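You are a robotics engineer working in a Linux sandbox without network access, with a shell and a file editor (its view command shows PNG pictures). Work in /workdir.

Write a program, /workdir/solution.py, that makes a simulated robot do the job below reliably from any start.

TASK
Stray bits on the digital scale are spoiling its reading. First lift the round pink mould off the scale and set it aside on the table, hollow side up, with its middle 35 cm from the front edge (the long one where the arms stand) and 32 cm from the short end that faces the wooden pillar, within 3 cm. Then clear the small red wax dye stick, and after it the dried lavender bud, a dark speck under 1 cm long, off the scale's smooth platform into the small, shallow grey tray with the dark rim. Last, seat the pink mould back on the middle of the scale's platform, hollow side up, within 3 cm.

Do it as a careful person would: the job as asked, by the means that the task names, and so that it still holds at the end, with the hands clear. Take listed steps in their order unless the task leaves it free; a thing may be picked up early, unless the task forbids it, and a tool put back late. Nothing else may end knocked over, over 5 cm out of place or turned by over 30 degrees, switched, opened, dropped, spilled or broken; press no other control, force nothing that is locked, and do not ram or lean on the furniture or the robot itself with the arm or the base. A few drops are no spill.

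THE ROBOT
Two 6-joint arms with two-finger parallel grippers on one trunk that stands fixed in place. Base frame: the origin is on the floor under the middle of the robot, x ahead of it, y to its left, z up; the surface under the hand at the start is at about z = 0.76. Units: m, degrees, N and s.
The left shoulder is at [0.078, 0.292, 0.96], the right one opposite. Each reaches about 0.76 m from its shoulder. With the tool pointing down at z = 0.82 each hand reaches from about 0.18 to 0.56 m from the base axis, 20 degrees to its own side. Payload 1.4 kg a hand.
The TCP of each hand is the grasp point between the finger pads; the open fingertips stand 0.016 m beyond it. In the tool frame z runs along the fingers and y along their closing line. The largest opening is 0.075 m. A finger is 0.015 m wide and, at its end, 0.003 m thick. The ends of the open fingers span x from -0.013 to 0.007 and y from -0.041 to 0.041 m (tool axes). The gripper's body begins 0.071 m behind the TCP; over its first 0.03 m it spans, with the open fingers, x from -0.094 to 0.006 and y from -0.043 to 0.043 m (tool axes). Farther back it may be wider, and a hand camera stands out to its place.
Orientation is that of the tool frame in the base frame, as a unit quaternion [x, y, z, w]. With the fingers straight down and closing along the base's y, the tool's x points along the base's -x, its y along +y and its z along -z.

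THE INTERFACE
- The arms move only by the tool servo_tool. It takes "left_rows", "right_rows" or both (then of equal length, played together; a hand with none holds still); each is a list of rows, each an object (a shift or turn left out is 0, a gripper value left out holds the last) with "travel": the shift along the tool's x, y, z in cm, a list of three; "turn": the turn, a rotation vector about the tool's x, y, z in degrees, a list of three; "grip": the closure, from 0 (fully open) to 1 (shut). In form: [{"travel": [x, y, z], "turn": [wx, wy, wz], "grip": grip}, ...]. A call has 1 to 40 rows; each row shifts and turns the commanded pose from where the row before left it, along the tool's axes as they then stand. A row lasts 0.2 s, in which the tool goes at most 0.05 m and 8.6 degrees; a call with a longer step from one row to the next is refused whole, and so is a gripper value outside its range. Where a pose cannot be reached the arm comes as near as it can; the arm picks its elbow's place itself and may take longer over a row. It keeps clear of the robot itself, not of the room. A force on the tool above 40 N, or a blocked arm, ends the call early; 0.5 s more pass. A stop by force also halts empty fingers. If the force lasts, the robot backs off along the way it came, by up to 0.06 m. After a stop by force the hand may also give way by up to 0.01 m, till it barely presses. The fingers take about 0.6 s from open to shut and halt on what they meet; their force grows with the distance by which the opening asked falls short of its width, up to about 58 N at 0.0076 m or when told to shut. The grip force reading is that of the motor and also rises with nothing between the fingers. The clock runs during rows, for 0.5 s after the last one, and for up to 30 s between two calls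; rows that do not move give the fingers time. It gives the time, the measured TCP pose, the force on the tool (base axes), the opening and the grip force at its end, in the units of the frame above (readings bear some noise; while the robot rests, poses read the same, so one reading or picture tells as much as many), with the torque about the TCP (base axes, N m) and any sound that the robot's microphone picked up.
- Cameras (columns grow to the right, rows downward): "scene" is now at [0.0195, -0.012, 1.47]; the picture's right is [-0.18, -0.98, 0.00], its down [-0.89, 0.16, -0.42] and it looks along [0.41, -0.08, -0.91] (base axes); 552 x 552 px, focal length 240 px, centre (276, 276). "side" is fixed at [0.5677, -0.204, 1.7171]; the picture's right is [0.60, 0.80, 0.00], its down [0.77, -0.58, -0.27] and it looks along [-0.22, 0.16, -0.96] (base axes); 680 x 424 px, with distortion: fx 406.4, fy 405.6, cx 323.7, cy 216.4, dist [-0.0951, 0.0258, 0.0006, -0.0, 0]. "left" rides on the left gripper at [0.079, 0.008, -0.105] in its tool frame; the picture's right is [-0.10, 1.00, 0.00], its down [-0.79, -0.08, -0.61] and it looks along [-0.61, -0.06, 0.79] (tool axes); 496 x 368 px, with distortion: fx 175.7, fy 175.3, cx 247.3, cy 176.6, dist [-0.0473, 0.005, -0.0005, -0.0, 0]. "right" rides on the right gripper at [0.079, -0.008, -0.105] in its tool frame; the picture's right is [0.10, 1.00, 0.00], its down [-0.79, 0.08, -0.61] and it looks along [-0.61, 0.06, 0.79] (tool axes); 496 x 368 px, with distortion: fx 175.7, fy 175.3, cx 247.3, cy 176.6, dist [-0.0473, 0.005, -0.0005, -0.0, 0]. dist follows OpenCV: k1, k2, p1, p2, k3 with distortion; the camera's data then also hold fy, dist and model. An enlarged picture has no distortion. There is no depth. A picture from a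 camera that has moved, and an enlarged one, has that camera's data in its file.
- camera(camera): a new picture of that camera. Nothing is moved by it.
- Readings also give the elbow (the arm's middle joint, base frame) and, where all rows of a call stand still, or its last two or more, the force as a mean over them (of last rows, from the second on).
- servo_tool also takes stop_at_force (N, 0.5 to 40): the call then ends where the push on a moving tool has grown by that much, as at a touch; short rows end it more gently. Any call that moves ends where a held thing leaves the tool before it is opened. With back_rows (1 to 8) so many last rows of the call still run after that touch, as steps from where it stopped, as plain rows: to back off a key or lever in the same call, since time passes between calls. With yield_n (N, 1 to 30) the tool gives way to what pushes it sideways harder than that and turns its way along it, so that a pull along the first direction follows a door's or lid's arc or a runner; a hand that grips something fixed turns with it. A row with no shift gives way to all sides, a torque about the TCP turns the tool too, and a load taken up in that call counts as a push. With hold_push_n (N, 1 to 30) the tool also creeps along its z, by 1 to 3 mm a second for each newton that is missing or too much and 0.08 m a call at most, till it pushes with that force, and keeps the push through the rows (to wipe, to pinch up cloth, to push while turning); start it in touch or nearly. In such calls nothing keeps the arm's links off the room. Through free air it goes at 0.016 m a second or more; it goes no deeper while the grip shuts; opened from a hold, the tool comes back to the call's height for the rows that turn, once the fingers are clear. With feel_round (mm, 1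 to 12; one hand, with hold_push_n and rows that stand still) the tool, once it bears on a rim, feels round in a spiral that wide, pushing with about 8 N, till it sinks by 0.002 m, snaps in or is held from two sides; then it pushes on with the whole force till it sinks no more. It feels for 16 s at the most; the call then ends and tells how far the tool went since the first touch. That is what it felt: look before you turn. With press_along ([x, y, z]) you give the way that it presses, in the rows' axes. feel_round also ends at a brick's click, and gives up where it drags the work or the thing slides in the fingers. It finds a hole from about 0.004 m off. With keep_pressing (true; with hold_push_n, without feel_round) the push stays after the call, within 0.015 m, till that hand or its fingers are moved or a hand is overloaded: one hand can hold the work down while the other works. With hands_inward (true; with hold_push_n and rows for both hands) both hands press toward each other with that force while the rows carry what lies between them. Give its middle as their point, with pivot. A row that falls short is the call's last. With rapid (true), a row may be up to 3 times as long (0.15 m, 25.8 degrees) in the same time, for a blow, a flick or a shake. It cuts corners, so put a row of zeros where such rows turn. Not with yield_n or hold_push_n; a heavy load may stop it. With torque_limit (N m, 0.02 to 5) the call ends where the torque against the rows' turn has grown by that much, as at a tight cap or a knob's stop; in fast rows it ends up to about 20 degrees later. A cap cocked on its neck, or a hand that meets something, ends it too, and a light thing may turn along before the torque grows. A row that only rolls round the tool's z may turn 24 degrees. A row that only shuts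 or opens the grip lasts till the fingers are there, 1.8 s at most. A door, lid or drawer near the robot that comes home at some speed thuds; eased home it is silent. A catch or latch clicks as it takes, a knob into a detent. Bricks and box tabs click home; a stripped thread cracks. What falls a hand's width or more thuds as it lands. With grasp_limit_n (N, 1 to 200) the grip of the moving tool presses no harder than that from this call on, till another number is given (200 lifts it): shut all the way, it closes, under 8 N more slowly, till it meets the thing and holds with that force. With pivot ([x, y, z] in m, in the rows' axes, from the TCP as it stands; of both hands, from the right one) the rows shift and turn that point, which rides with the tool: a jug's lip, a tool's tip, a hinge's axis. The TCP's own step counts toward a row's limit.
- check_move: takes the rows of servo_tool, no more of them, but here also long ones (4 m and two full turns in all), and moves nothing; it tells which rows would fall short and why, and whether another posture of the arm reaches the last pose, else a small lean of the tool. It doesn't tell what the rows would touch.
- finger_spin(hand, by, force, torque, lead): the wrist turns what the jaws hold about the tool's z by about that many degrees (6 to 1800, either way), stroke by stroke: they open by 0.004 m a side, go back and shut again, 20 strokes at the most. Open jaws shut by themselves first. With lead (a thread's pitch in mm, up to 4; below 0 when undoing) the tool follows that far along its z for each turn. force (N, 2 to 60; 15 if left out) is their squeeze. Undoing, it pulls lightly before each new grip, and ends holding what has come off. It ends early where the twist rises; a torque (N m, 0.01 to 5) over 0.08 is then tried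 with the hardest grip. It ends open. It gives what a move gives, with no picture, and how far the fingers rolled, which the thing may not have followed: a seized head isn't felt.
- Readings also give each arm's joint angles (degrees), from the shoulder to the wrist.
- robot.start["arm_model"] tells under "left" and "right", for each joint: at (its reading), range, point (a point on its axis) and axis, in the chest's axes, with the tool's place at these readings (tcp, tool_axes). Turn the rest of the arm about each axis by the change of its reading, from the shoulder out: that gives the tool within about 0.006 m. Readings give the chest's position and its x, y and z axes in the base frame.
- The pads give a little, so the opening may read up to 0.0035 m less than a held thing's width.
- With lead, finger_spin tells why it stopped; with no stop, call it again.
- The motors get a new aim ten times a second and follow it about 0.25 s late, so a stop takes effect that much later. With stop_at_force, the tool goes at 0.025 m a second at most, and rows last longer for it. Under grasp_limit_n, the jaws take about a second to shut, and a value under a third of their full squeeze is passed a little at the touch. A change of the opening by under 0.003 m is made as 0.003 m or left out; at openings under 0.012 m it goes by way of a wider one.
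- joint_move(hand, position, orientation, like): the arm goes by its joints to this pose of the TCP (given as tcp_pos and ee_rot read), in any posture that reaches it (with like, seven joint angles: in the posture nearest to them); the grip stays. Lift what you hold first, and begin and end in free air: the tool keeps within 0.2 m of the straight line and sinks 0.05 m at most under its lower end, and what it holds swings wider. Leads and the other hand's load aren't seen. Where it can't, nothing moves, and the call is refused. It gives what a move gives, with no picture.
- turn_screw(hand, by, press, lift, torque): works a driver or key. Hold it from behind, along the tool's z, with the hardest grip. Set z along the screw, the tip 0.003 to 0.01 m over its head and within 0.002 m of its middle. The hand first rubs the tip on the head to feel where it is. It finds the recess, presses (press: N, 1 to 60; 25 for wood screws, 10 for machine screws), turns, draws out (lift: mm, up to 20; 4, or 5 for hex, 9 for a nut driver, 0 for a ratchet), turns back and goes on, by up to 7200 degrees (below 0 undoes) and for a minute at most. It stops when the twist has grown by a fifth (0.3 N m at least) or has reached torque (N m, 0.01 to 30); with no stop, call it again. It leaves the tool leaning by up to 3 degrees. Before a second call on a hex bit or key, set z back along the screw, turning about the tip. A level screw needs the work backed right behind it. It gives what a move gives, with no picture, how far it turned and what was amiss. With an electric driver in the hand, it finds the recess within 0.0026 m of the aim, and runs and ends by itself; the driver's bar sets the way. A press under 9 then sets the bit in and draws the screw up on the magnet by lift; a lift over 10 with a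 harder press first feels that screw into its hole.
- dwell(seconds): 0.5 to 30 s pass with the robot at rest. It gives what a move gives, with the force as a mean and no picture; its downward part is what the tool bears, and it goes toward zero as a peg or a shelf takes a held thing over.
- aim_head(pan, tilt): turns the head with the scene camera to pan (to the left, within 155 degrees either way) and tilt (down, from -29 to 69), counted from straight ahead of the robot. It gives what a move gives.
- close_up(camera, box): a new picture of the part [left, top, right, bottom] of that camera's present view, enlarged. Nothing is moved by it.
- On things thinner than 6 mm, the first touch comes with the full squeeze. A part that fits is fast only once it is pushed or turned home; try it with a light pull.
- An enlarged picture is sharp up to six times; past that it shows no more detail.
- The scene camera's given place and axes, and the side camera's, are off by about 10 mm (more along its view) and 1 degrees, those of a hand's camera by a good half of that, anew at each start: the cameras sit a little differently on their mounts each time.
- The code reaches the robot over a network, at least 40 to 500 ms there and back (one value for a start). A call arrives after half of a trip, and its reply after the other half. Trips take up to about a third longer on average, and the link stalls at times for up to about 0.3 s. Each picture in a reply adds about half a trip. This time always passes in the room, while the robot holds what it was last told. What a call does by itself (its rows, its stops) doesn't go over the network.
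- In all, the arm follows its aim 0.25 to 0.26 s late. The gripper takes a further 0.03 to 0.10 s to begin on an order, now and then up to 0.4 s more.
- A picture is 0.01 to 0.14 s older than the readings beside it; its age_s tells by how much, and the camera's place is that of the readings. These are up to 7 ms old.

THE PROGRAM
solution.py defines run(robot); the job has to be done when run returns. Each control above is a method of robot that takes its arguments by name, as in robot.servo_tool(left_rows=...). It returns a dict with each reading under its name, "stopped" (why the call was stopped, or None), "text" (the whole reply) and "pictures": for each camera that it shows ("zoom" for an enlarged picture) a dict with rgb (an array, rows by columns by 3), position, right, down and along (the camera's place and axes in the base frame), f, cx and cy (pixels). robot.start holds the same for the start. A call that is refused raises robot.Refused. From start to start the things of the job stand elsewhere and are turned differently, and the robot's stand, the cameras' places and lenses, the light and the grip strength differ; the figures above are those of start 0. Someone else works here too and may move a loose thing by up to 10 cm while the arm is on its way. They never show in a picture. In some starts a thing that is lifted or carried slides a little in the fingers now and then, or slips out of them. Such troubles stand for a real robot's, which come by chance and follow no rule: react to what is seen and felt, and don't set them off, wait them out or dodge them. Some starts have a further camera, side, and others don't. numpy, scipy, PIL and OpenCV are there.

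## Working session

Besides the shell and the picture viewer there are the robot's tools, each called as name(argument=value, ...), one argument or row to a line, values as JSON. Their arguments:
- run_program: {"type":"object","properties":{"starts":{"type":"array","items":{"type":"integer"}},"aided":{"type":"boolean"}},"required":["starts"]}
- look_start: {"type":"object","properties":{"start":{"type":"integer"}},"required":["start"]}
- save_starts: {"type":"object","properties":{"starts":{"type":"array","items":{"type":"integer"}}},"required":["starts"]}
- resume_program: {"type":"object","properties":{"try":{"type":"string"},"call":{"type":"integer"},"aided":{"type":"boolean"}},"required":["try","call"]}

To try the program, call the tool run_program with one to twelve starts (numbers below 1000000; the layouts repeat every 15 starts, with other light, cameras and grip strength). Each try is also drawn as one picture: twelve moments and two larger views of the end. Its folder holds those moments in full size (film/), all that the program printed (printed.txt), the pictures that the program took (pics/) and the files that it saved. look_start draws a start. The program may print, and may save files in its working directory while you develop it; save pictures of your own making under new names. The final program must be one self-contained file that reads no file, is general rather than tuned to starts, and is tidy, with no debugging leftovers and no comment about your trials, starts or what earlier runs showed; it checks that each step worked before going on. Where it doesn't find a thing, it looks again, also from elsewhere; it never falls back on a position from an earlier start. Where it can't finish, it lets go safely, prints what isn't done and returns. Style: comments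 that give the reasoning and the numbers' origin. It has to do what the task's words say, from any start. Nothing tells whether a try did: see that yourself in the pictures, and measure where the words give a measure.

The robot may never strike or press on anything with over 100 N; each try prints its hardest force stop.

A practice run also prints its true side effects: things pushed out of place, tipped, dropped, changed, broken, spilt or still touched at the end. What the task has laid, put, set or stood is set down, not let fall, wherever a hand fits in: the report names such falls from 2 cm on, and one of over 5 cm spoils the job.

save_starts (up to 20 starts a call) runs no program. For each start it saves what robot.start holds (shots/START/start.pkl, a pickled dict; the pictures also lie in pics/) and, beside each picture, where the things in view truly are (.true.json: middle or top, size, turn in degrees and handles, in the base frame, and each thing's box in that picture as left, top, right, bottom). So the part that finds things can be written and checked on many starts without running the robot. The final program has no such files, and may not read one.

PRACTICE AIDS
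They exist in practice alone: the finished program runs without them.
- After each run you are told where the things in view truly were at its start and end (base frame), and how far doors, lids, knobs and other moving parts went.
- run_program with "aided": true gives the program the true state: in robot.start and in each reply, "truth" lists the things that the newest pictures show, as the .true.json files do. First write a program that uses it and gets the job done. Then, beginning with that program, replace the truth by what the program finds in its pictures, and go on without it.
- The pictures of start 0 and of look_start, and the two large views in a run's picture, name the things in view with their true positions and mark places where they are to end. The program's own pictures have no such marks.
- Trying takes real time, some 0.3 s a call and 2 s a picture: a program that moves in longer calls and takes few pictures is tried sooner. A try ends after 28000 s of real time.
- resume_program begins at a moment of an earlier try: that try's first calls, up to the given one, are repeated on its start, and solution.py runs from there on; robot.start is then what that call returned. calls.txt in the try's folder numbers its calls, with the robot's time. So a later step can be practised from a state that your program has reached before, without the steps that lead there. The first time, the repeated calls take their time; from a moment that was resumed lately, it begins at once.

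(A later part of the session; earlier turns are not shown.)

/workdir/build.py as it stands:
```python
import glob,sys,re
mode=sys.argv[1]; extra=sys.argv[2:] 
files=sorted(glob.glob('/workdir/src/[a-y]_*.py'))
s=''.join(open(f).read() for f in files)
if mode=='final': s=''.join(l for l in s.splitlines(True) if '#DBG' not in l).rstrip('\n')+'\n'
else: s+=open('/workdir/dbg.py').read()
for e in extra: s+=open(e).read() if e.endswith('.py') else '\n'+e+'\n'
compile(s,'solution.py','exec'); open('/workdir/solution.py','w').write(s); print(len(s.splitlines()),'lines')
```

```bash
cd /workdir && sed -n 1,360p src/e_job.py
```

```text
# ---------------------------------------------------------------------------- the job

@dataclass
class Stance:
    """A pose of the hand, as for facing()."""
    tip: np.ndarray
    yaw: float
    tilt: float

    @property
    def axes(self):
        return facing(self.yaw, self.tilt)

    def moved(self, forward=0.0, up=0.0):
        return Stance(self.tip + about_z(self.yaw) @ [forward, 0, up], self.yaw, self.tilt)


@dataclass
class Grip:
    """How a thing is taken between the fingers."""
    gap: float                  # the opening on the way down
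    release: float              # the opening that lets it go
    tip_height: float           # of the fingertips over its underside
    contact_height: float       # of its widest part over the fingertips
    force: float
    held: tuple                 # the openings that are read with it in the fingers

    def stance(self, foot, yaw, tilt):
        """The pose with the pads centred on the thing, so that it hangs level. A pad is 11 mm
        wide at its end, and its forward edge flares by 42 degrees."""
        lean, up = np.radians(tilt), self.contact_height
        front = min(up / max(np.tan(lean), 1e-3),
                    0.011 * np.cos(lean) + (up - 0.011 * np.sin(lean)) * np.tan(np.radians(42) - lean))
        return Stance(foot, yaw, tilt).moved(-(front - up * np.tan(lean)) / 2, self.tip_height)


# The silicone gives by several millimetres; the bud reads about 2 mm and empty fingers 0.
GRIPS = {"mould": Grip(FULL_GAP, FULL_GAP, 0.006, 0.009, 20, (0.010, 0.0735)),
         "stick": Grip(0.042, 0.028, 0.002, 0.005, 20, (0.006, 0.030)),
         "bud": Grip(0.020, 0.012, 0.0, 0.0015, 10, (0.0008, 0.010))}

# The mould leaves 1 mm a side between the open fingers. They come down this far behind its
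# middle, where it is narrower, and then slide forward along its round sides.
RUN_UP = 0.022

# A leaning mould is taken with the hand tilted forward and levelled by tilting it back. At this
# angle either way, the camera or the gripper's body is still 3 cm above the fingertips.
MOST_TILT = 27

# Beside the table's end and turned away, the right arm hides nothing from the scene camera.
PARK = Stance(np.array([0.205, -0.45, 0.915]), -30, 0)
LEFT_PARK = np.array([0.30, 0.45, 0.945])

# Room under the empty hand, and under a load: twice the 10 mm that the hand may hang low.
# Loads go no higher than that, so that one that slips does not fall far.
ROOM_EMPTY, ROOM_LOADED = 0.035, 0.020


class Job:
    def __init__(self, robot):
        self.robot = robot
        self.hand = Hand(robot)
        self.scene = None                     # the scene camera's whole picture
        self.scene_fix = ()                   # the turn and shift that correct its pose
        self.scale = None
        self.front = None                     # the table's front edge: its inward normal and offset
        self.spot = None                      # where the mould is to be set aside
        self.things = {}                      # by name, where each was last seen
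        self.marks = None                     # specks on the table that were there from the start
        self.last_seen = {}                   # the same for those that are lost from sight
        self.holding = None                   # the name of what is in the fingers
        self.taken = None                     # the stance in which it was taken
        self.load = np.zeros((0, 3))          # its outline, in tool axes from the tip
        self.mould_upright = True
        self.bud_released = False             # whether it was last let go in the tray

    # ------------------------------------------------------------------------ looking

    def scene_view(self, middle, reach):
        whole = View(self.scene, *self.scene_fix)
        picture = enlarge(self.robot, "scene", whole.project(cube(middle, reach)), whole.size)
        return View(picture, *self.scene_fix)

    def locate_scale(self):
        """Find the scale, and correct the scene camera so that it stands level on the table."""
        for pan in (-10, 15, -35):
            self.robot.aim_head(pan=pan, tilt=62)
            self.robot.dwell(seconds=0.5)
            self.scene = self.robot.camera(camera="scene")["pictures"]["scene"]
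            whole = View(self.scene)
            rough = search_scale(self.scene_view(whole.hit(whole.centre, TABLE), 0.27))
            if rough is None:
                continue
            guess = Scale(rough.middle, heading(rough.axes[:, 0]))
            fit = refit_scale(self.scene_view(guess.foot, 0.135), guess, guess.middle, 2) or rough
            self.scale = Scale(fit.middle, heading(fit.axes[:, 0]))
            turn = about_z(self.scale.yaw) @ fit.axes.T
            self.scene_fix = (turn, self.scale.middle - turn @ fit.middle)
            log('scale', fit.support, fit.middle * 1000, self.scale.yaw) #DBG
            return
        raise Trouble("the scale is not to be seen")

    def ground(self, point):
        """The height of what lies under a point."""
        if self.scale.off_platform(point) < 0:
            return PLATFORM
        if "tray" in self.things and self.things["tray"].outside(point) < -0.004:
            return TRAY_FLOOR
        return TABLE

    def grounded(self, view, thing):
        """A thing's distance is known less well than its bearing, so slide it along the line of
        sight until it stands on the platform, in the tray or on the table."""
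        if thing is None:
            return None
        pixel = view.project(thing.foot + UP * thing.size[2] / 2)
        places = [at_height(view.hit(pixel, z + thing.overhang + thing.size[2] / 2), z) for z in LEVELS]
        possible = [place for place in places if thing.slope or self.ground(place) == place[2]] or places[-1:]
        return replace(thing, foot=min(possible, key=lambda place: abs(place[2] - thing.bottom)) + UP * thing.overhang)

    def specks(self, view, middle, reach):
        """Specks that lie on open ground at the height of middle."""
        solid = [thing for name, thing in self.things.items() if name in ("mould", "stick")]
        return [speck for speck in find_specks(view, middle, reach)
                if self.ground(speck.foot) == middle[2]
                and (middle[2] == PLATFORM or self.scale.outside(speck.foot) > 0)
                and all(thing.outside(speck.foot) > 0 for thing in solid)
                and all(apart(speck.foot, mark.foot) > 0.008 for mark in self.marks or [])]

    def spot_in(self, view, name, near, reach):
        """The named thing as one picture shows it, or None."""
        if name == "tray":
            return find_tray(view, near, reach, self.scale, self.things.get("tray"))
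        if name == "bud":
            return next(iter(self.specks(view, near, reach)), None)
        mould = find_mould(view, near, self.scale)
        return mould if name == "mould" else find_stick(view, near, self.scale, mould)

    def note(self, name, thing):
        if thing is not None:
            self.things[name] = thing
        elif name in self.things:
            self.last_seen[name] = self.things.pop(name)

    def survey(self):
        """Take the hand out of the way and find everything anew with the scene camera."""
        self.park()
        middle = self.scale.world([0.02, -0.13, 0])
        wide = self.scene_view(middle, 0.29)
        fit = refit_scale(wide, self.scale, self.scale.middle, 2) or search_scale(wide)   # it is loose, too
        if fit is not None:
            self.scale = Scale(wide.hit(wide.project(fit.middle), PLATFORM), heading(fit.axes[:, 0]))
        close = self.scene_view(self.scale.foot, 0.135)
        keep('wide', wide); keep('close', close) #DBG
        self.note("tray", self.spot_in(wide, "tray", middle, 0.3))
        for name in ("mould", "stick"):
            self.note(name, self.grounded(wide, self.spot_in(wide, name, self.scale.middle, 0.3)))
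        if "mould" in self.things:
            mould = self.things["mould"]
            self.mould_upright = mould.slope > 0 or hollow_shade(wide, mould) < 0.85
        on_table = self.specks(wide, middle, 0.26)
        if self.marks is None:
            self.marks, on_table = on_table, []
        bud = self.spot_in(close, "bud", self.scale.middle, 0.125)
        if bud is None and "tray" in self.things:
            floor = at_height(self.things["tray"].foot, TRAY_FLOOR)
            bud = self.spot_in(self.scene_view(floor, 0.06), "bud", floor, 0.065)
            keep('trayz', self.scene_view(floor, 0.06)) #DBG
        self.note("bud", bud or next(iter(on_table), None))
        log('SURVEY', {name: show(thing) for name, thing in self.things.items()}, 'marks', len(self.marks)) #DBG
        return wide

    def inspect(self, name, reach):
        """Find a thing with the hand camera where it was last seen, give or take reach."""
        hand, known = self.hand, self.things[name]
        picture = hand.picture(cube(known.foot, reach + known.size[0] / 2))
        seen = self.spot_in(hand.view(picture), name, known.foot, reach + 0.012)
        keep(name, hand.view(picture), known=known) #DBG
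        log('  inspect', name, show(seen), 'was', show(known)) #DBG
        if seen is None or name in ("tray", "bud"):
            return seen
        # Its apparent size tells how high the hand really is.
        rise = self.ground(seen.foot) - seen.foot[2]
        if abs(rise) < (0.015 if name == "mould" else 0.008) and not seen.slope:
            hand.learn_height(rise, 0.0015 if name == "mould" else 0.0025)
            seen = self.spot_in(hand.view(picture), name, known.foot, reach) or seen
        return self.grounded(hand.view(picture), seen)

    def watch_neighbours(self, name):
        """The stick or the bud may have been moved into the fingers' way."""
        middle = at_height(self.things[name].foot, self.ground(self.things[name].foot))
        others = [other for other in ("stick", "bud") if other != name and other in self.things
                  and self.ground(self.things[other].foot) == middle[2]]
        if name != "bud" and others:
            view = self.hand.view(self.hand.picture(cube(middle, 0.1)))
            keep('around', view) #DBG
            for other in others:
                seen = self.grounded(view, self.spot_in(view, other, middle, 0.12))
                log('  neighbour', other, show(seen), 'was', show(self.things[other])) #DBG
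                self.things[other] = seen or self.things[other]

    def search(self, name):
        """Look with the hand camera, from two sides each, where the scene camera may miss a
        thing: where it last was, in the tray, and on and around the scale."""
        known = [thing.foot for thing in (self.last_seen.get(name), self.things.get("tray")) if thing]
        around = self.scale.world([[0, 0, 0], [0, -0.17, 0], [0.12, -0.07, 0], [-0.12, -0.07, 0],
                                   [0.12, 0.05, 0], [-0.12, 0.05, 0], [0, 0.16, 0]])
        for place in [*known, *around]:
            for off in (60, -60):
                # The fingers go a little past the place, so that they do not hide it.
                stance = Stance(at_height(place, PLATFORM + 0.06), self.swing(place) + off, 0).moved(0.02)
                stance.tilt = self.least_tilt(stance.tip, stance.yaw)
                if stance.tilt is None:
                    continue
                self.travel(stance)
                view = self.hand.view(self.hand.picture(cube(at_height(place, TABLE), 0.07)))
                keep('search', view) #DBG
                for height in LEVELS if name == "bud" else (TABLE,):
                    seen = self.spot_in(view, name, at_height(place, height), 0.08)
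                    log(' search', name, show(seen)) #DBG
                    if seen is not None:
                        return self.note(name, self.grounded(view, seen) if name in ("mould", "stick") else seen)

    # ------------------------------------------------------------------------ moving about

    def obstacles(self, *but):
        return [self.scale] + [thing for name, thing in self.things.items() if name not in but]

    def swing(self, point):
        """The heading in which the arm stretches out to a point."""
        return heading(point - self.hand.linkage.point[0])

    def stretch(self, point):
        return apart(point, self.hand.linkage.point[0])

    def least_tilt(self, tip, yaw, tilt=0):
        """The arm reaches farther the more its fingers lean outward."""
        return next((t for t in range(tilt, 45, 3) if self.hand.reaches(tip, facing(yaw, t))), None)

    def waypoints(self):
        """A grid on the table around the scale, clear of the shoulder and 8 cm inside the front edge."""
        grid = self.scale.world(np.mgrid[-0.195:0.16:0.03, -0.39:0.1:0.03, :1].reshape(3, -1).T)
        return [point for point in grid if self.stretch(point) > 0.28 and point @ self.front[0] > self.front[1] + 0.08]

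    def route(self, start, end):
        """The corners of the way for a load. One that slips over flat, bare ground lands as it
        hangs, but an edge or another thing may tip it over, and the panel has buttons. So a
        centimetre over any of these counts as much as a detour of 12 cm."""
        radius = self.things[self.holding].size[0] / 2 + 0.008
        # No farther out than its ends, for the arm's reach and the clutter at the table's back.
        limit = max(self.stretch(start), self.stretch(end))
        nodes = np.array([start, end, *(point for point in self.waypoints() if self.stretch(point) < limit)])
        points = np.linspace(nodes[:, None], nodes[None], 30)
        risk = 1.0 * ((self.scale.off_platform(points) > -0.015) & (self.scale.outside(points) < radius))
        risk += self.scale.panel.outside(points) < radius
        for name, weight in (("stick", 1), ("mould", 1), ("tray", 0.3)):    # the tray is low and broad
            if name in self.things and name != self.holding and self.things[name].outside(end) > 0:
                risk += weight * (self.things[name].outside(points) < radius)
        length = np.linalg.norm((points[-1] - points[0])[..., :2], axis=-1)
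        # Each leg costs 3 cm, which keeps the corners few.
        before = dijkstra(length * (1 + 12 * risk.mean(axis=0)) + 0.03, indices=1, return_predecessors=True)[1]
        way = [0]
        while way[-1] != 1:
            way.append(before[way[-1]])
        log(' route', *[(node - self.scale.middle)[:2] * 1000 for node in nodes[way]]) #DBG
        return nodes[way]

    def travel(self, stance):
        """Go to a stance, or as low over it as leaves room, over all that stands in the way."""
        hand = self.hand
        shape = np.vstack([hand_shape(hand.gap), self.load if self.holding else np.zeros(3)])
        room = ROOM_LOADED if self.holding else ROOM_EMPTY
        corners = np.array([hand.tip, stance.tip])
        if self.holding and apart(*corners) > 0.08:
            corners = self.route(*corners)
        run = np.r_[0, np.cumsum(np.linalg.norm(np.diff(corners, axis=0), axis=1) + 1e-6)]
        # Headings count from the arm's own, so that the wrist never rolls the long way round.
        leans = [(wrapped(yaw_of(hand.axes) - self.swing(hand.tip)), tilt_of(hand.axes)),
                 (wrapped(stance.yaw - self.swing(stance.tip)), stance.tilt)]
        count = int(max(run[-1] / 0.02, abs(leans[1][0] - leans[0][0]) / 5.5)) + 2
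        tips = np.column_stack([np.interp(np.linspace(0, run[-1], count), run, values) for values in corners.T])
        turns = [facing(self.swing(tip) + off, tilt) for tip, (off, tilt) in zip(tips, np.linspace(*leans, count))]
        for tip, axes in zip(tips[1:-1], turns[1:-1]):
            tip[0] += hand.cramp(tip, axes)
        for tip, axes in zip(tips, turns):
            points = tip + shape @ axes.T
            tops = np.max([np.where(thing.outside(points) < 0.012, thing.top, TABLE)
                           for thing in self.obstacles(self.holding)], axis=0)
            tip[2] += max(0, np.max(tops + room - points[:, 2]))
        # Climb and sink by 15 mm a step at most.
        distance = np.abs(np.subtract.outer(np.arange(count), np.arange(count)))
        tips[:, 2] = np.max(tips[:, 2] - 0.015 * distance, axis=1)
        log(' travel', tips[0] * 1000, tips[-1] * 1000, 'yaw %.0f tilt %.0f' % (stance.yaw, stance.tilt), 'top %.0f' % (1000 * tips[:, 2].max())) #DBG
        hand.lift(tips[0, 2])
        hand.go(zip(tips[1:], turns[1:]), 0.026)

    def room(self, name, stance, gap):
        """The least room that the hand has beside other things when it is at the named one."""
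        things = [thing for thing in self.obstacles(name) if thing is not self.scale or stance.tip[2] < PLATFORM]
        return min(clearance(stance.moved(-back).tip, stance.axes, gap, things)
                   for back in ((0, RUN_UP / 2, RUN_UP) if name == "mould" else (0,)))

    def choose(self, name, options, gap, hover, least=0):
        """The best of the options for a stance at a thing: one that the arm reaches, also from
        hover above, with little more than the least tilt and with room for the hand. An option
        holds a cost, the thing's place, a heading and perhaps a least tilt of its own."""
        best = (np.inf, None)
        for cost, foot, yaw, *own in sorted(options, key=lambda option: option[0]):
            if cost >= best[0]:
                break
            first = max([least, *own])
            tilt = self.least_tilt(foot + UP * hover, yaw, first)
            if tilt is None or self.holding == "mould" and tilt > first + 3:
                continue
            stance = GRIPS[name].stance(foot, yaw, tilt)
            # 5 for each millimetre that the room falls short of 8, and 20 more for each below 3.
            missing = np.maximum(0, np.array([0.008, 0.003]) - self.room(name, stance, gap))
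            cramp = self.hand.cramp(stance.moved(-RUN_UP * (name == "mould")).tip, stance.axes)
            cost += tilt - first + missing @ [5000, 20000] + 5000 * cramp
            if cost < best[0]:
                best = (cost, stance)
        if best[1] is None:
            raise Trouble(f"the arm does not reach the place for the {name}")
        log(' choose', name, 'cost %.0f' % best[0], best[1].tip * 1000, 'yaw %.0f' % best[1].yaw, best[1].tilt) #DBG
        return best[1]

    # ------------------------------------------------------------------------ getting ready

    def park_left(self):
        tip, axes = read_pose(self.robot.start, "left")
        self.robot.servo_tool(left_rows=rows_between((tip, axes), (LEFT_PARK, axes), 0.03)[:40])

    def calibrate_fingers(self):
        """The fingertips are seen against the table 9 cm ahead of them, which must be bare."""
        self.hand.set_gap(FULL_GAP)
        places = [np.array([x, y, 0.9]) for x in (0.22, 0.29, 0.36) for y in (-0.32, -0.24, -0.16)]

        def clutter(tip):
            behind = tip + np.array([[x, y, 0] for x in (0.05, 0.09, 0.13) for y in (-0.08, 0.08)])
            return -min(min(thing.outside(behind).min(), 0.05) for thing in self.obstacles())

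        for tip in sorted(places, key=clutter)[:4]:
            self.travel(Stance(tip, 0, 0))
            if self.hand.find_own_tips():
                return
        raise Trouble("the hand camera does not show the fingertips")

    def calibrate_arm(self, along):
        """Look at the scale from its panel's end in several postures. The same pictures show the
        table's front edge; the robot's base can overhang it, so some are low and from far in.
        Returns the edge's place in the direction along."""
        fits, front = 0, []
        for number, (x, y, z, yaw, tilt) in enumerate((
                (-0.045, -0.07, 0.07, 90, 8), (-0.02, -0.05, 0.08, 65, 16), (0.045, -0.075, 0.055, 95, 22),
                (0.0, -0.09, 0.05, 110, 20), (0.08, -0.1, 0.04, 100, 26), (-0.05, -0.09, 0.05, 75, 10))):
            if number >= 3 and fits >= 2 and front:
                break
            tip, yaw = self.scale.middle + about_z(self.scale.yaw) @ [x, y, z], self.scale.yaw + yaw
            tilt = self.least_tilt(tip, yaw, tilt)
```

```bash
cd /workdir && sed -n 361,700p src/e_job.py; cat src/y_main.py; cat dbg.py
```

```text
            if tilt is None:
                continue
            self.travel(Stance(tip, yaw, tilt))
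            picture = self.hand.picture()
            keep('calib', self.hand.view(picture)) #DBG
            if self.hand.learn_from_scale(picture, self.scale):
                fits += 1
                edge = find_table_edge(self.hand.view(picture), self.scale.middle, heading(-along), [0], self.obstacles())
                front += [edge[1] @ along] if edge else []
                log('front', edge and (edge[1] - self.scale.middle) * 1000) #DBG
        if not front:
            raise Trouble("the hand camera does not show " + ("the table's front edge" if fits else "the scale"))
        return np.median(front)

    def prepare(self):
        self.park_left()
        self.hand.go([(PARK.tip, PARK.axes)], 0.03)
        self.locate_scale()
        # The pillar stands off the table's right end.
        end = find_table_edge(self.survey(), self.scale.middle, -90, np.arange(-15, 15.1, 1), self.obstacles())
        if end is None:
            raise Trouble("the table's short end is not to be seen")
        self.calibrate_fingers()
        inward, along = -end[0], np.cross(UP, end[0])
        front = self.calibrate_arm(along)
        self.front = (along, front)
        self.spot = at_height(along * (front + FROM_FRONT) + inward * (end[1] @ inward + FROM_END), TABLE)
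        log('SPOT from scale', (self.spot - self.scale.middle) * 1000) #DBG

    # ------------------------------------------------------------------------ taking and placing

    def headings(self, name, thing):
        """Options for the hand at a thing. The mould is best taken in the arm's own direction,
        in which moves forward and down cause no sideways lag, and the long things across their
        width; the jaws turn them the rest of the way. A leaning mould fits between the fingers
        only across its slope."""
        if name == "mould" and thing.slope:
            return [(abs(off) * 2 + price, thing.foot, thing.downhill + side + off, tilt)
                    for side, price, tilt in ((180, 0, min(int(thing.slope), MOST_TILT)), (0, 15, 0))
                    for off in (0, -8, 8, -16, 16)]
        if name == "mould":
            return [(abs(off) / 3, thing.foot, self.swing(thing.foot) + off) for off in range(-90, 91, 15)]
        limit, price = (30, 1.0) if name == "stick" else (75, 0.4)
        return [(abs(off) * price + abs(wrapped(yaw + off - self.swing(thing.foot))) / 15, thing.foot, yaw + off)
                for yaw in (thing.yaw, thing.yaw + 180) for off in range(-limit, limit + 1, 15)]

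    def approach(self, name, least_tilt):
        """Bring the open fingers to just above a thing, looking at it from high and from low. If
        it or a neighbour has been moved, plan anew. Returns the stance for gripping it."""
        hand, grip = self.hand, GRIPS[name]
        back = RUN_UP if name == "mould" else 0
        for _ in range(4):
            planned = self.things[name]
            stance = self.choose(name, self.headings(name, planned), grip.gap, 0.045, least_tilt)
            room = self.room(name, stance, grip.gap)
            self.travel(stance.moved(-back, 0.04))
            hand.set_gap(grip.gap)
            for reach in (0.1, 0.02):
                seen = self.inspect(name, reach)
                if seen is None:
                    raise Trouble(f"the {name} is not where it was")
                self.things[name] = seen
                turned = wrapped(2 * (seen.yaw - planned.yaw)) / 2 if name == "stick" or seen.slope else 0
                aligned = grip.stance(seen.foot, stance.yaw + turned, stance.tilt)
                self.watch_neighbours(name)
                crowded = self.room(name, aligned, grip.gap) < min(0.005, room - 0.003)
                tipped = abs(seen.slope - planned.slope) > 15
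                if apart(seen.foot, planned.foot) > 0.02 or abs(turned) > 15 or tipped or crowded:
                    break
                if reach == 0.02:
                    return aligned
                hand.lower(at_height(aligned.moved(-back).tip, seen.top + 0.009), aligned.axes)
        raise Trouble(f"the {name} keeps moving")

    def sink(self, stance):
        """Bring the open fingers down beside a thing."""
        if self.hand.lower(stance.tip, stance.axes) and self.hand.tip[2] > stance.tip[2] + 0.003:
            raise Trouble("a finger has landed on something")

    def close_on(self, name, stance):
        hand, thing = self.hand, self.things[name]
        hand.squeeze(GRIPS[name].force)
        self.holding, self.taken = name, stance
        outline = thing.world(np.zeros((1, 3)) if name == "bud" else rounded_shape(thing.size)[::5])
        self.load = (outline - hand.tip) @ hand.axes
        self.check_hold()

    def has_hold(self):
        """Fingers that have lost their load press with no force until they have shut."""
        if self.holding is None:
            return False
        low, high = GRIPS[self.holding].held
        return low < self.hand.gap < high and self.hand.force > 2

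    def check_hold(self):
        if not self.has_hold():
            raise Trouble(f"the {self.holding} is not in the fingers")

    def set_down(self, stance):
        """Lower the load until the ground bears it, let go and rise clear."""
        hand, name = self.hand, self.holding
        self.check_hold()
        # What was taken leaning may still hang askew, and so lower.
        hang = -np.min(self.load @ stance.axes[2])
        stance = stance.moved(up=max(0, self.ground(stance.tip) + hang - stance.tip[2]))
        borne = hand.lower(stance.tip, stance.axes, beyond=0.012)
        log(' set down', borne, (hand.tip - stance.tip) * 1000) #DBG
        hand.set_gap(max(GRIPS[name].release, min(hand.gap + 0.009, FULL_GAP)))
        middle = hand.tip + hand.axes @ self.load.mean(axis=0)
        self.things[name] = Thing(at_height(middle, self.ground(middle)), stance.yaw, self.things[name].size)
        self.holding = None
        if name == "mould":
            hand.nudge(stance.moved(-RUN_UP, 0.015).tip - stance.tip)
        hand.lift(stance.tip[2] + 0.03)

    def take_mould(self, least_tilt):
        """Returns the mould as it lay, and the stance in which it was taken."""
        hand, grip = self.hand, GRIPS["mould"]
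        stance = self.approach("mould", least_tilt)
        self.sink(stance.moved(-RUN_UP, 0.002))
        seen = self.inspect("mould", 0.02)
        if seen is None or apart(seen.foot, self.things["mould"].foot) > 0.008:
            raise Trouble("the mould is not where it was")
        self.things["mould"], stance = seen, grip.stance(seen.foot, stance.yaw, stance.tilt)
        hand.creep(stance.moved(-RUN_UP).tip, stance.axes, (0.006, 0.0007, 0.005))
        hand.creep(stance.tip, stance.axes, (0.002, 0.001, 0.003))
        self.close_on("mould", stance)
        return seen, stance

    def open_places(self):
        """Options for laying the mould on bare table near where it is."""
        return [(100 * apart(point, self.things["mould"].foot) + abs(off) / 3, point, self.swing(point) + off)
                for point in self.waypoints() for off in (0, -30, 30)
                if all(thing.outside(point) > 0.07 for thing in self.obstacles("mould"))]

    def topple_mould(self):
        """One that has come to stand on its rim is taken by its two faces, at its top 25 mm. It
        is stood on bare table and tipped over onto its underside."""
        hand, mould = self.hand, self.things["mould"]
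        top = at_height(mould.world([-0.024, 0, MOULD[2] / 2]), max(mould.top - 0.031, PLATFORM))
        stance = self.choose("mould", [(0, top, mould.downhill + side) for side in (90, -90)], 0.06, 0.06)
        self.travel(stance.moved(up=0.06))
        hand.set_gap(0.06)
        self.sink(stance)
        self.close_on("mould", stance)
        # It comes to lie half its width and half its thickness from where it stood.
        hollow = about_z(mould.downhill - stance.yaw)[:, 0]
        options = [(cost, point + about_z(yaw) @ hollow * 0.048 + UP * (top[2] - mould.bottom), yaw)
                   for cost, point, yaw in self.open_places()]
        final = self.choose("mould", options, FULL_GAP, 0.03, stance.tilt)
        self.travel(final)
        self.check_hold()
        hand.lower(final.tip, final.axes, beyond=0.012)
        hand.set_gap(FULL_GAP)
        self.holding = None
        hand.nudge(about_z(final.yaw) @ hollow * -0.055)
        hand.lift(final.tip[2] + 0.04)

    def move_mould(self, place):
        if self.things["mould"].slope > 42:
            return self.topple_mould()
        # It stays level only if the hand keeps its tilt, so that must do for both ends of the way.
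        options = self.headings("mould", Thing(place, 0, MOULD))
        mould, stance = self.take_mould(self.choose("mould", options, FULL_GAP, 0.04).tilt)
        tilt = stance.tilt
        if mould.slope:
            # The hand can tilt back only near the shoulder, so it is first laid flat there.
            tilt = int(np.clip(tilt + mould.slope * np.cos(np.radians(mould.downhill - stance.yaw)), -MOST_TILT, MOST_TILT))
            options = self.open_places()
        final = replace(self.choose("mould", options, FULL_GAP, 0.03, tilt), tilt=tilt)
        self.travel(final)
        self.set_down(final)

    def into_tray(self, name, options, tilt):
        """Carry the load over the tray, look where the tray is now, and set the load down."""
        for _ in range(4):
            planned = self.things["tray"]
            stance = self.choose(name, options(planned), GRIPS[name].release, 0.035, tilt)
            # From farther on and higher up, the fingers hide less of it.
            for lookout in (stance.moved(up=0.025), stance.moved(0.04, 0.045)):
                self.travel(lookout)
                self.check_hold()
                seen = self.inspect("tray", 0.07)
                if seen is not None:
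                    break
            else:
                raise Trouble("the tray is not where it was")
            self.things["tray"] = seen
            if "stick" in self.things and name == "bud":
                self.note("stick", self.inspect("stick", 0.05) or self.things["stick"])
            if apart(seen.foot, planned.foot) < 0.015 and abs(wrapped(2 * (seen.yaw - planned.yaw))) < 30:
                close_by = [option for option in options(seen) if abs(wrapped(option[2] - stance.yaw)) < 20]
                stance = self.choose(name, close_by, GRIPS[name].release, 0.02, stance.tilt)
                if apart(self.hand.tip, stance.tip) > 0.012:
                    self.travel(stance.moved(up=0.025))
                self.hand.creep(at_height(stance.tip, self.hand.tip[2]), stance.axes, (0.003, 0.002, 0.008))
                return self.set_down(stance)
        raise Trouble("the tray keeps moving")

    def clear_stick(self):
        hand = self.hand

        def places(tray):
            """Lengthwise, a little toward the corner farthest from the robot: that leaves room
            for the bud where the scene camera can see it."""
            local = tray.local(self.hand.linkage.point[0])
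            foot = at_height(tray.world(-np.sign(local) * [0.006, 0.005, 0]), TRAY_FLOOR)
            return [(abs(wrapped(yaw - self.swing(foot))) / 10, foot, yaw) for yaw in (tray.yaw, tray.yaw + 180)]

        least = self.choose("stick", places(self.things["tray"]), GRIPS["stick"].release, 0.04).tilt
        stance = self.approach("stick", least)
        hand.creep(at_height(stance.tip, hand.tip[2]), stance.axes, (0.003, 0.002, 0.006))
        # The fingers pass over the bud if it lies where they shut.
        bud = self.things.get("bud")
        if bud and min(clearance(stance.tip, stance.axes, gap, [bud]) for gap in (0.02, 0.03, 0.04)) < 0.004:
            stance = stance.moved(up=BUD[2])
        self.sink(stance)
        self.close_on("stick", stance)
        self.into_tray("stick", places, stance.tilt)

    def clear_bud(self):
        hand, grip = self.hand, GRIPS["bud"]

        def places(tray):
            """Wherever in the tray the bud and the fingers have the most room."""
            spots = tray.world([[x, y, TRAY_FLOOR - TABLE] for x in np.linspace(-0.033, 0.033, 12)
                                for y in np.linspace(-0.018, 0.018, 10)])
            room = -tray.outside(spots) - (TRAY[0] - TRAY_INSIDE[0]) / 2
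            if "stick" in self.things:
                room = np.minimum(room, self.things["stick"].outside(spots))
            return [(3000 * (room.max() - room[i]) + abs(wrapped(yaw - self.swing(spots[i]))) / 15, spots[i], yaw)
                    for i in np.argsort(-room)[:4] for yaw in tray.yaw + np.arange(0, 360, 90)]

        stance = self.approach("bud", 3)
        for _ in range(3):
            hand.creep(at_height(stance.tip, hand.tip[2]), stance.axes, (0.0015, 0.0015, 0.006))
            # The bud is 3 mm high, so the fingertips must rest on the ground as they shut.
            if not hand.lower(stance.tip, stance.axes, beyond=0.012, lean=0.004) or hand.tip[2] > stance.tip[2] + 0.008:
                raise Trouble("the fingers do not find the ground at the bud")
            hand.learn_height(stance.tip[2] - hand.tip[2], 0.0007)
            seen = self.inspect("bud", 0.015)
            if seen is None:                                        # hidden by a finger
                break
            self.things["bud"], stance = seen, grip.stance(seen.foot, stance.yaw, stance.tilt)
            miss = (stance.tip - hand.tip) @ about_z(stance.yaw)
            log(' bud miss', miss * 1000) #DBG
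            if abs(miss[0]) < 0.003 and abs(miss[1]) < 0.005:
                break
            hand.lift(stance.tip[2] + 0.018)
        self.bud_released = False
        self.close_on("bud", stance)
        self.into_tray("bud", places, 3)
        self.bud_released = True

    def let_go(self):
        """After trouble: put back what is still held, and open the fingers."""
        try:
            if self.has_hold():
                self.travel(self.taken)
                self.set_down(self.taken)
        except (Trouble, self.robot.Refused) as trouble:
            print(f"While putting the {self.holding} back: {trouble}.")
        self.holding = None
        self.hand.set_gap(min(self.hand.gap + 0.012, FULL_GAP))
        self.hand.lift(min(self.hand.tip[2] + 0.035, PLATFORM + 0.06))

    def park(self):
        if np.linalg.norm(self.hand.tip - PARK.tip) > 0.04:
            self.travel(PARK)

    def withdraw(self):
        """Leave the hand empty and clear of everything."""
        try:
            if self.holding:
                self.let_go()
            if self.scale:
                self.park()
        except (Trouble, self.robot.Refused) as trouble:
            print(f"The hand is not parked, as {trouble}.")

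    # ------------------------------------------------------------------------ the steps

    def mould_at(self, place, attempt):
        """It is set down again if it is over 15 mm off, which is half of what is allowed. After
        two tries, 22 mm will do."""
        if not self.mould_upright:
            raise Trouble("the mould lies hollow side down")
        foot = self.things["mould"].foot
        return foot[2] == place[2] and apart(foot, place) < (0.015 if attempt < 2 else 0.022)

    def in_tray(self, name):
        thing = self.things[name]
        ends = thing.world([[way * thing.size[0] / 2, 0, 0] for way in (-1, 1)])
        return self.things["tray"].outside(ends).max() < -0.002

    def carry_out(self, needs, done, act):
        """Act and look until a step is done. Each new try starts from where things are then."""
        for attempt in range(9):
            for name in needs:
                if name not in self.things:
                    self.search(name)
                if name not in self.things:
                    if name == "bud" and self.bud_released:
                        return print("The bud was let go in the tray and is nowhere else to be seen.")
                    raise Trouble(f"the {name} is not to be found")
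            if done(attempt):
                return
            if attempt < 8:
                try:
                    act()
                except (Trouble, self.robot.Refused) as trouble:
                    print(f"Looking again, as {trouble}.")
                    log('TROUBLE', trouble) #DBG
                    self.let_go()
                self.survey()
        raise Trouble("eight tries were not enough")



def run(robot):
    job = Job(robot)
    # Each step: its name, the things that it needs in sight, when it is done, and how to do it.
    steps = [("set the mould aside", ["mould"],
              lambda attempt: job.mould_at(job.spot, attempt), lambda: job.move_mould(job.spot)),
             ("clear the stick into the tray", ["tray", "stick"], lambda _: job.in_tray("stick"), job.clear_stick),
             ("clear the bud into the tray", ["tray", "bud"], lambda _: job.in_tray("bud"), job.clear_bud),
             ("seat the mould on the scale", ["mould"],
              lambda attempt: job.mould_at(job.scale.middle, attempt), lambda: job.move_mould(job.scale.middle)),
             ("see that stick and bud have stayed in the tray", ["tray", "stick", "bud"],
              lambda _: job.in_tray("stick") and job.in_tray("bud"),
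              lambda: job.clear_bud() if job.in_tray("stick") else job.clear_stick())]
    try:
        job.prepare()
        while steps:
            log('==', steps[0][0]) #DBG
            job.carry_out(*steps[0][1:])
            steps.pop(0)
        print("All is done.")
    except (Trouble, robot.Refused) as trouble:
        print(f"Giving up, as {trouble}. Not done: {'; '.join(step[0] for step in steps)}.")
        log('GIVEUP', trouble) #DBG
    job.withdraw()
import pickle as _pk
np.set_printoptions(precision=1, suppress=True, linewidth=200)
_LOG = open('log.txt', 'w')
def log(*a): print(*a, file=_LOG, flush=True)
def logmove(h, n):
    r = h.reply
    log('   t%.0f n%d tip' % (r['clock'], n), h.tip * 1000, 'yaw %.0f tilt %.1f roll %.1f' % (heading(np.cross(h.axes[:, 1], UP)), np.degrees(np.arcsin(-h.axes[2, 0])), np.degrees(np.arcsin(h.axes[2, 1]))), 'lag', (h.read[0] - h.aim[0]) * 1000, 'el %.0f' % h.joints[2], 'Fz', r['right_wrist_force'][2], 'gap %.1f' % (1000 * h.gap), r['right_finger_force'], r['stopped'] or '', *[l[:300] for l in r['text'].splitlines() if not l.startswith(('clock','left_','right_','right joints','chest','head','truth'))])
_KEPT = []
def keep(name, view, **more):
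    d = dict(view.__dict__); d['rgb'] = np.uint8(np.round(view.rgb)); _KEPT.append((name, d, {k: (v.__dict__ if hasattr(v, '__dict__') else v) for k, v in more.items()}))
    _pk.dump(_KEPT[-1], open('k%03d_%s.pkl' % (len(_KEPT), name), 'wb'))
def show(t): return None if t is None else (t.foot * 1000, round(float(t.yaw), 1), *(['SLOPE %.0f' % t.slope] if t.slope else []), *(['EDGE'] if 0.015 < t.size[2] < 0.021 else []))
LOG=set()
```

```bash
cd /workdir && cp -r src src_v4 && python build.py dev drop.py "DROPS['mould']=[('edge',-5,25)]; DROPS['stick']=[('edge',-10,15)]; DROPS['bud']=[(0.3,0.8)]"
```

```text
1773 lines
```

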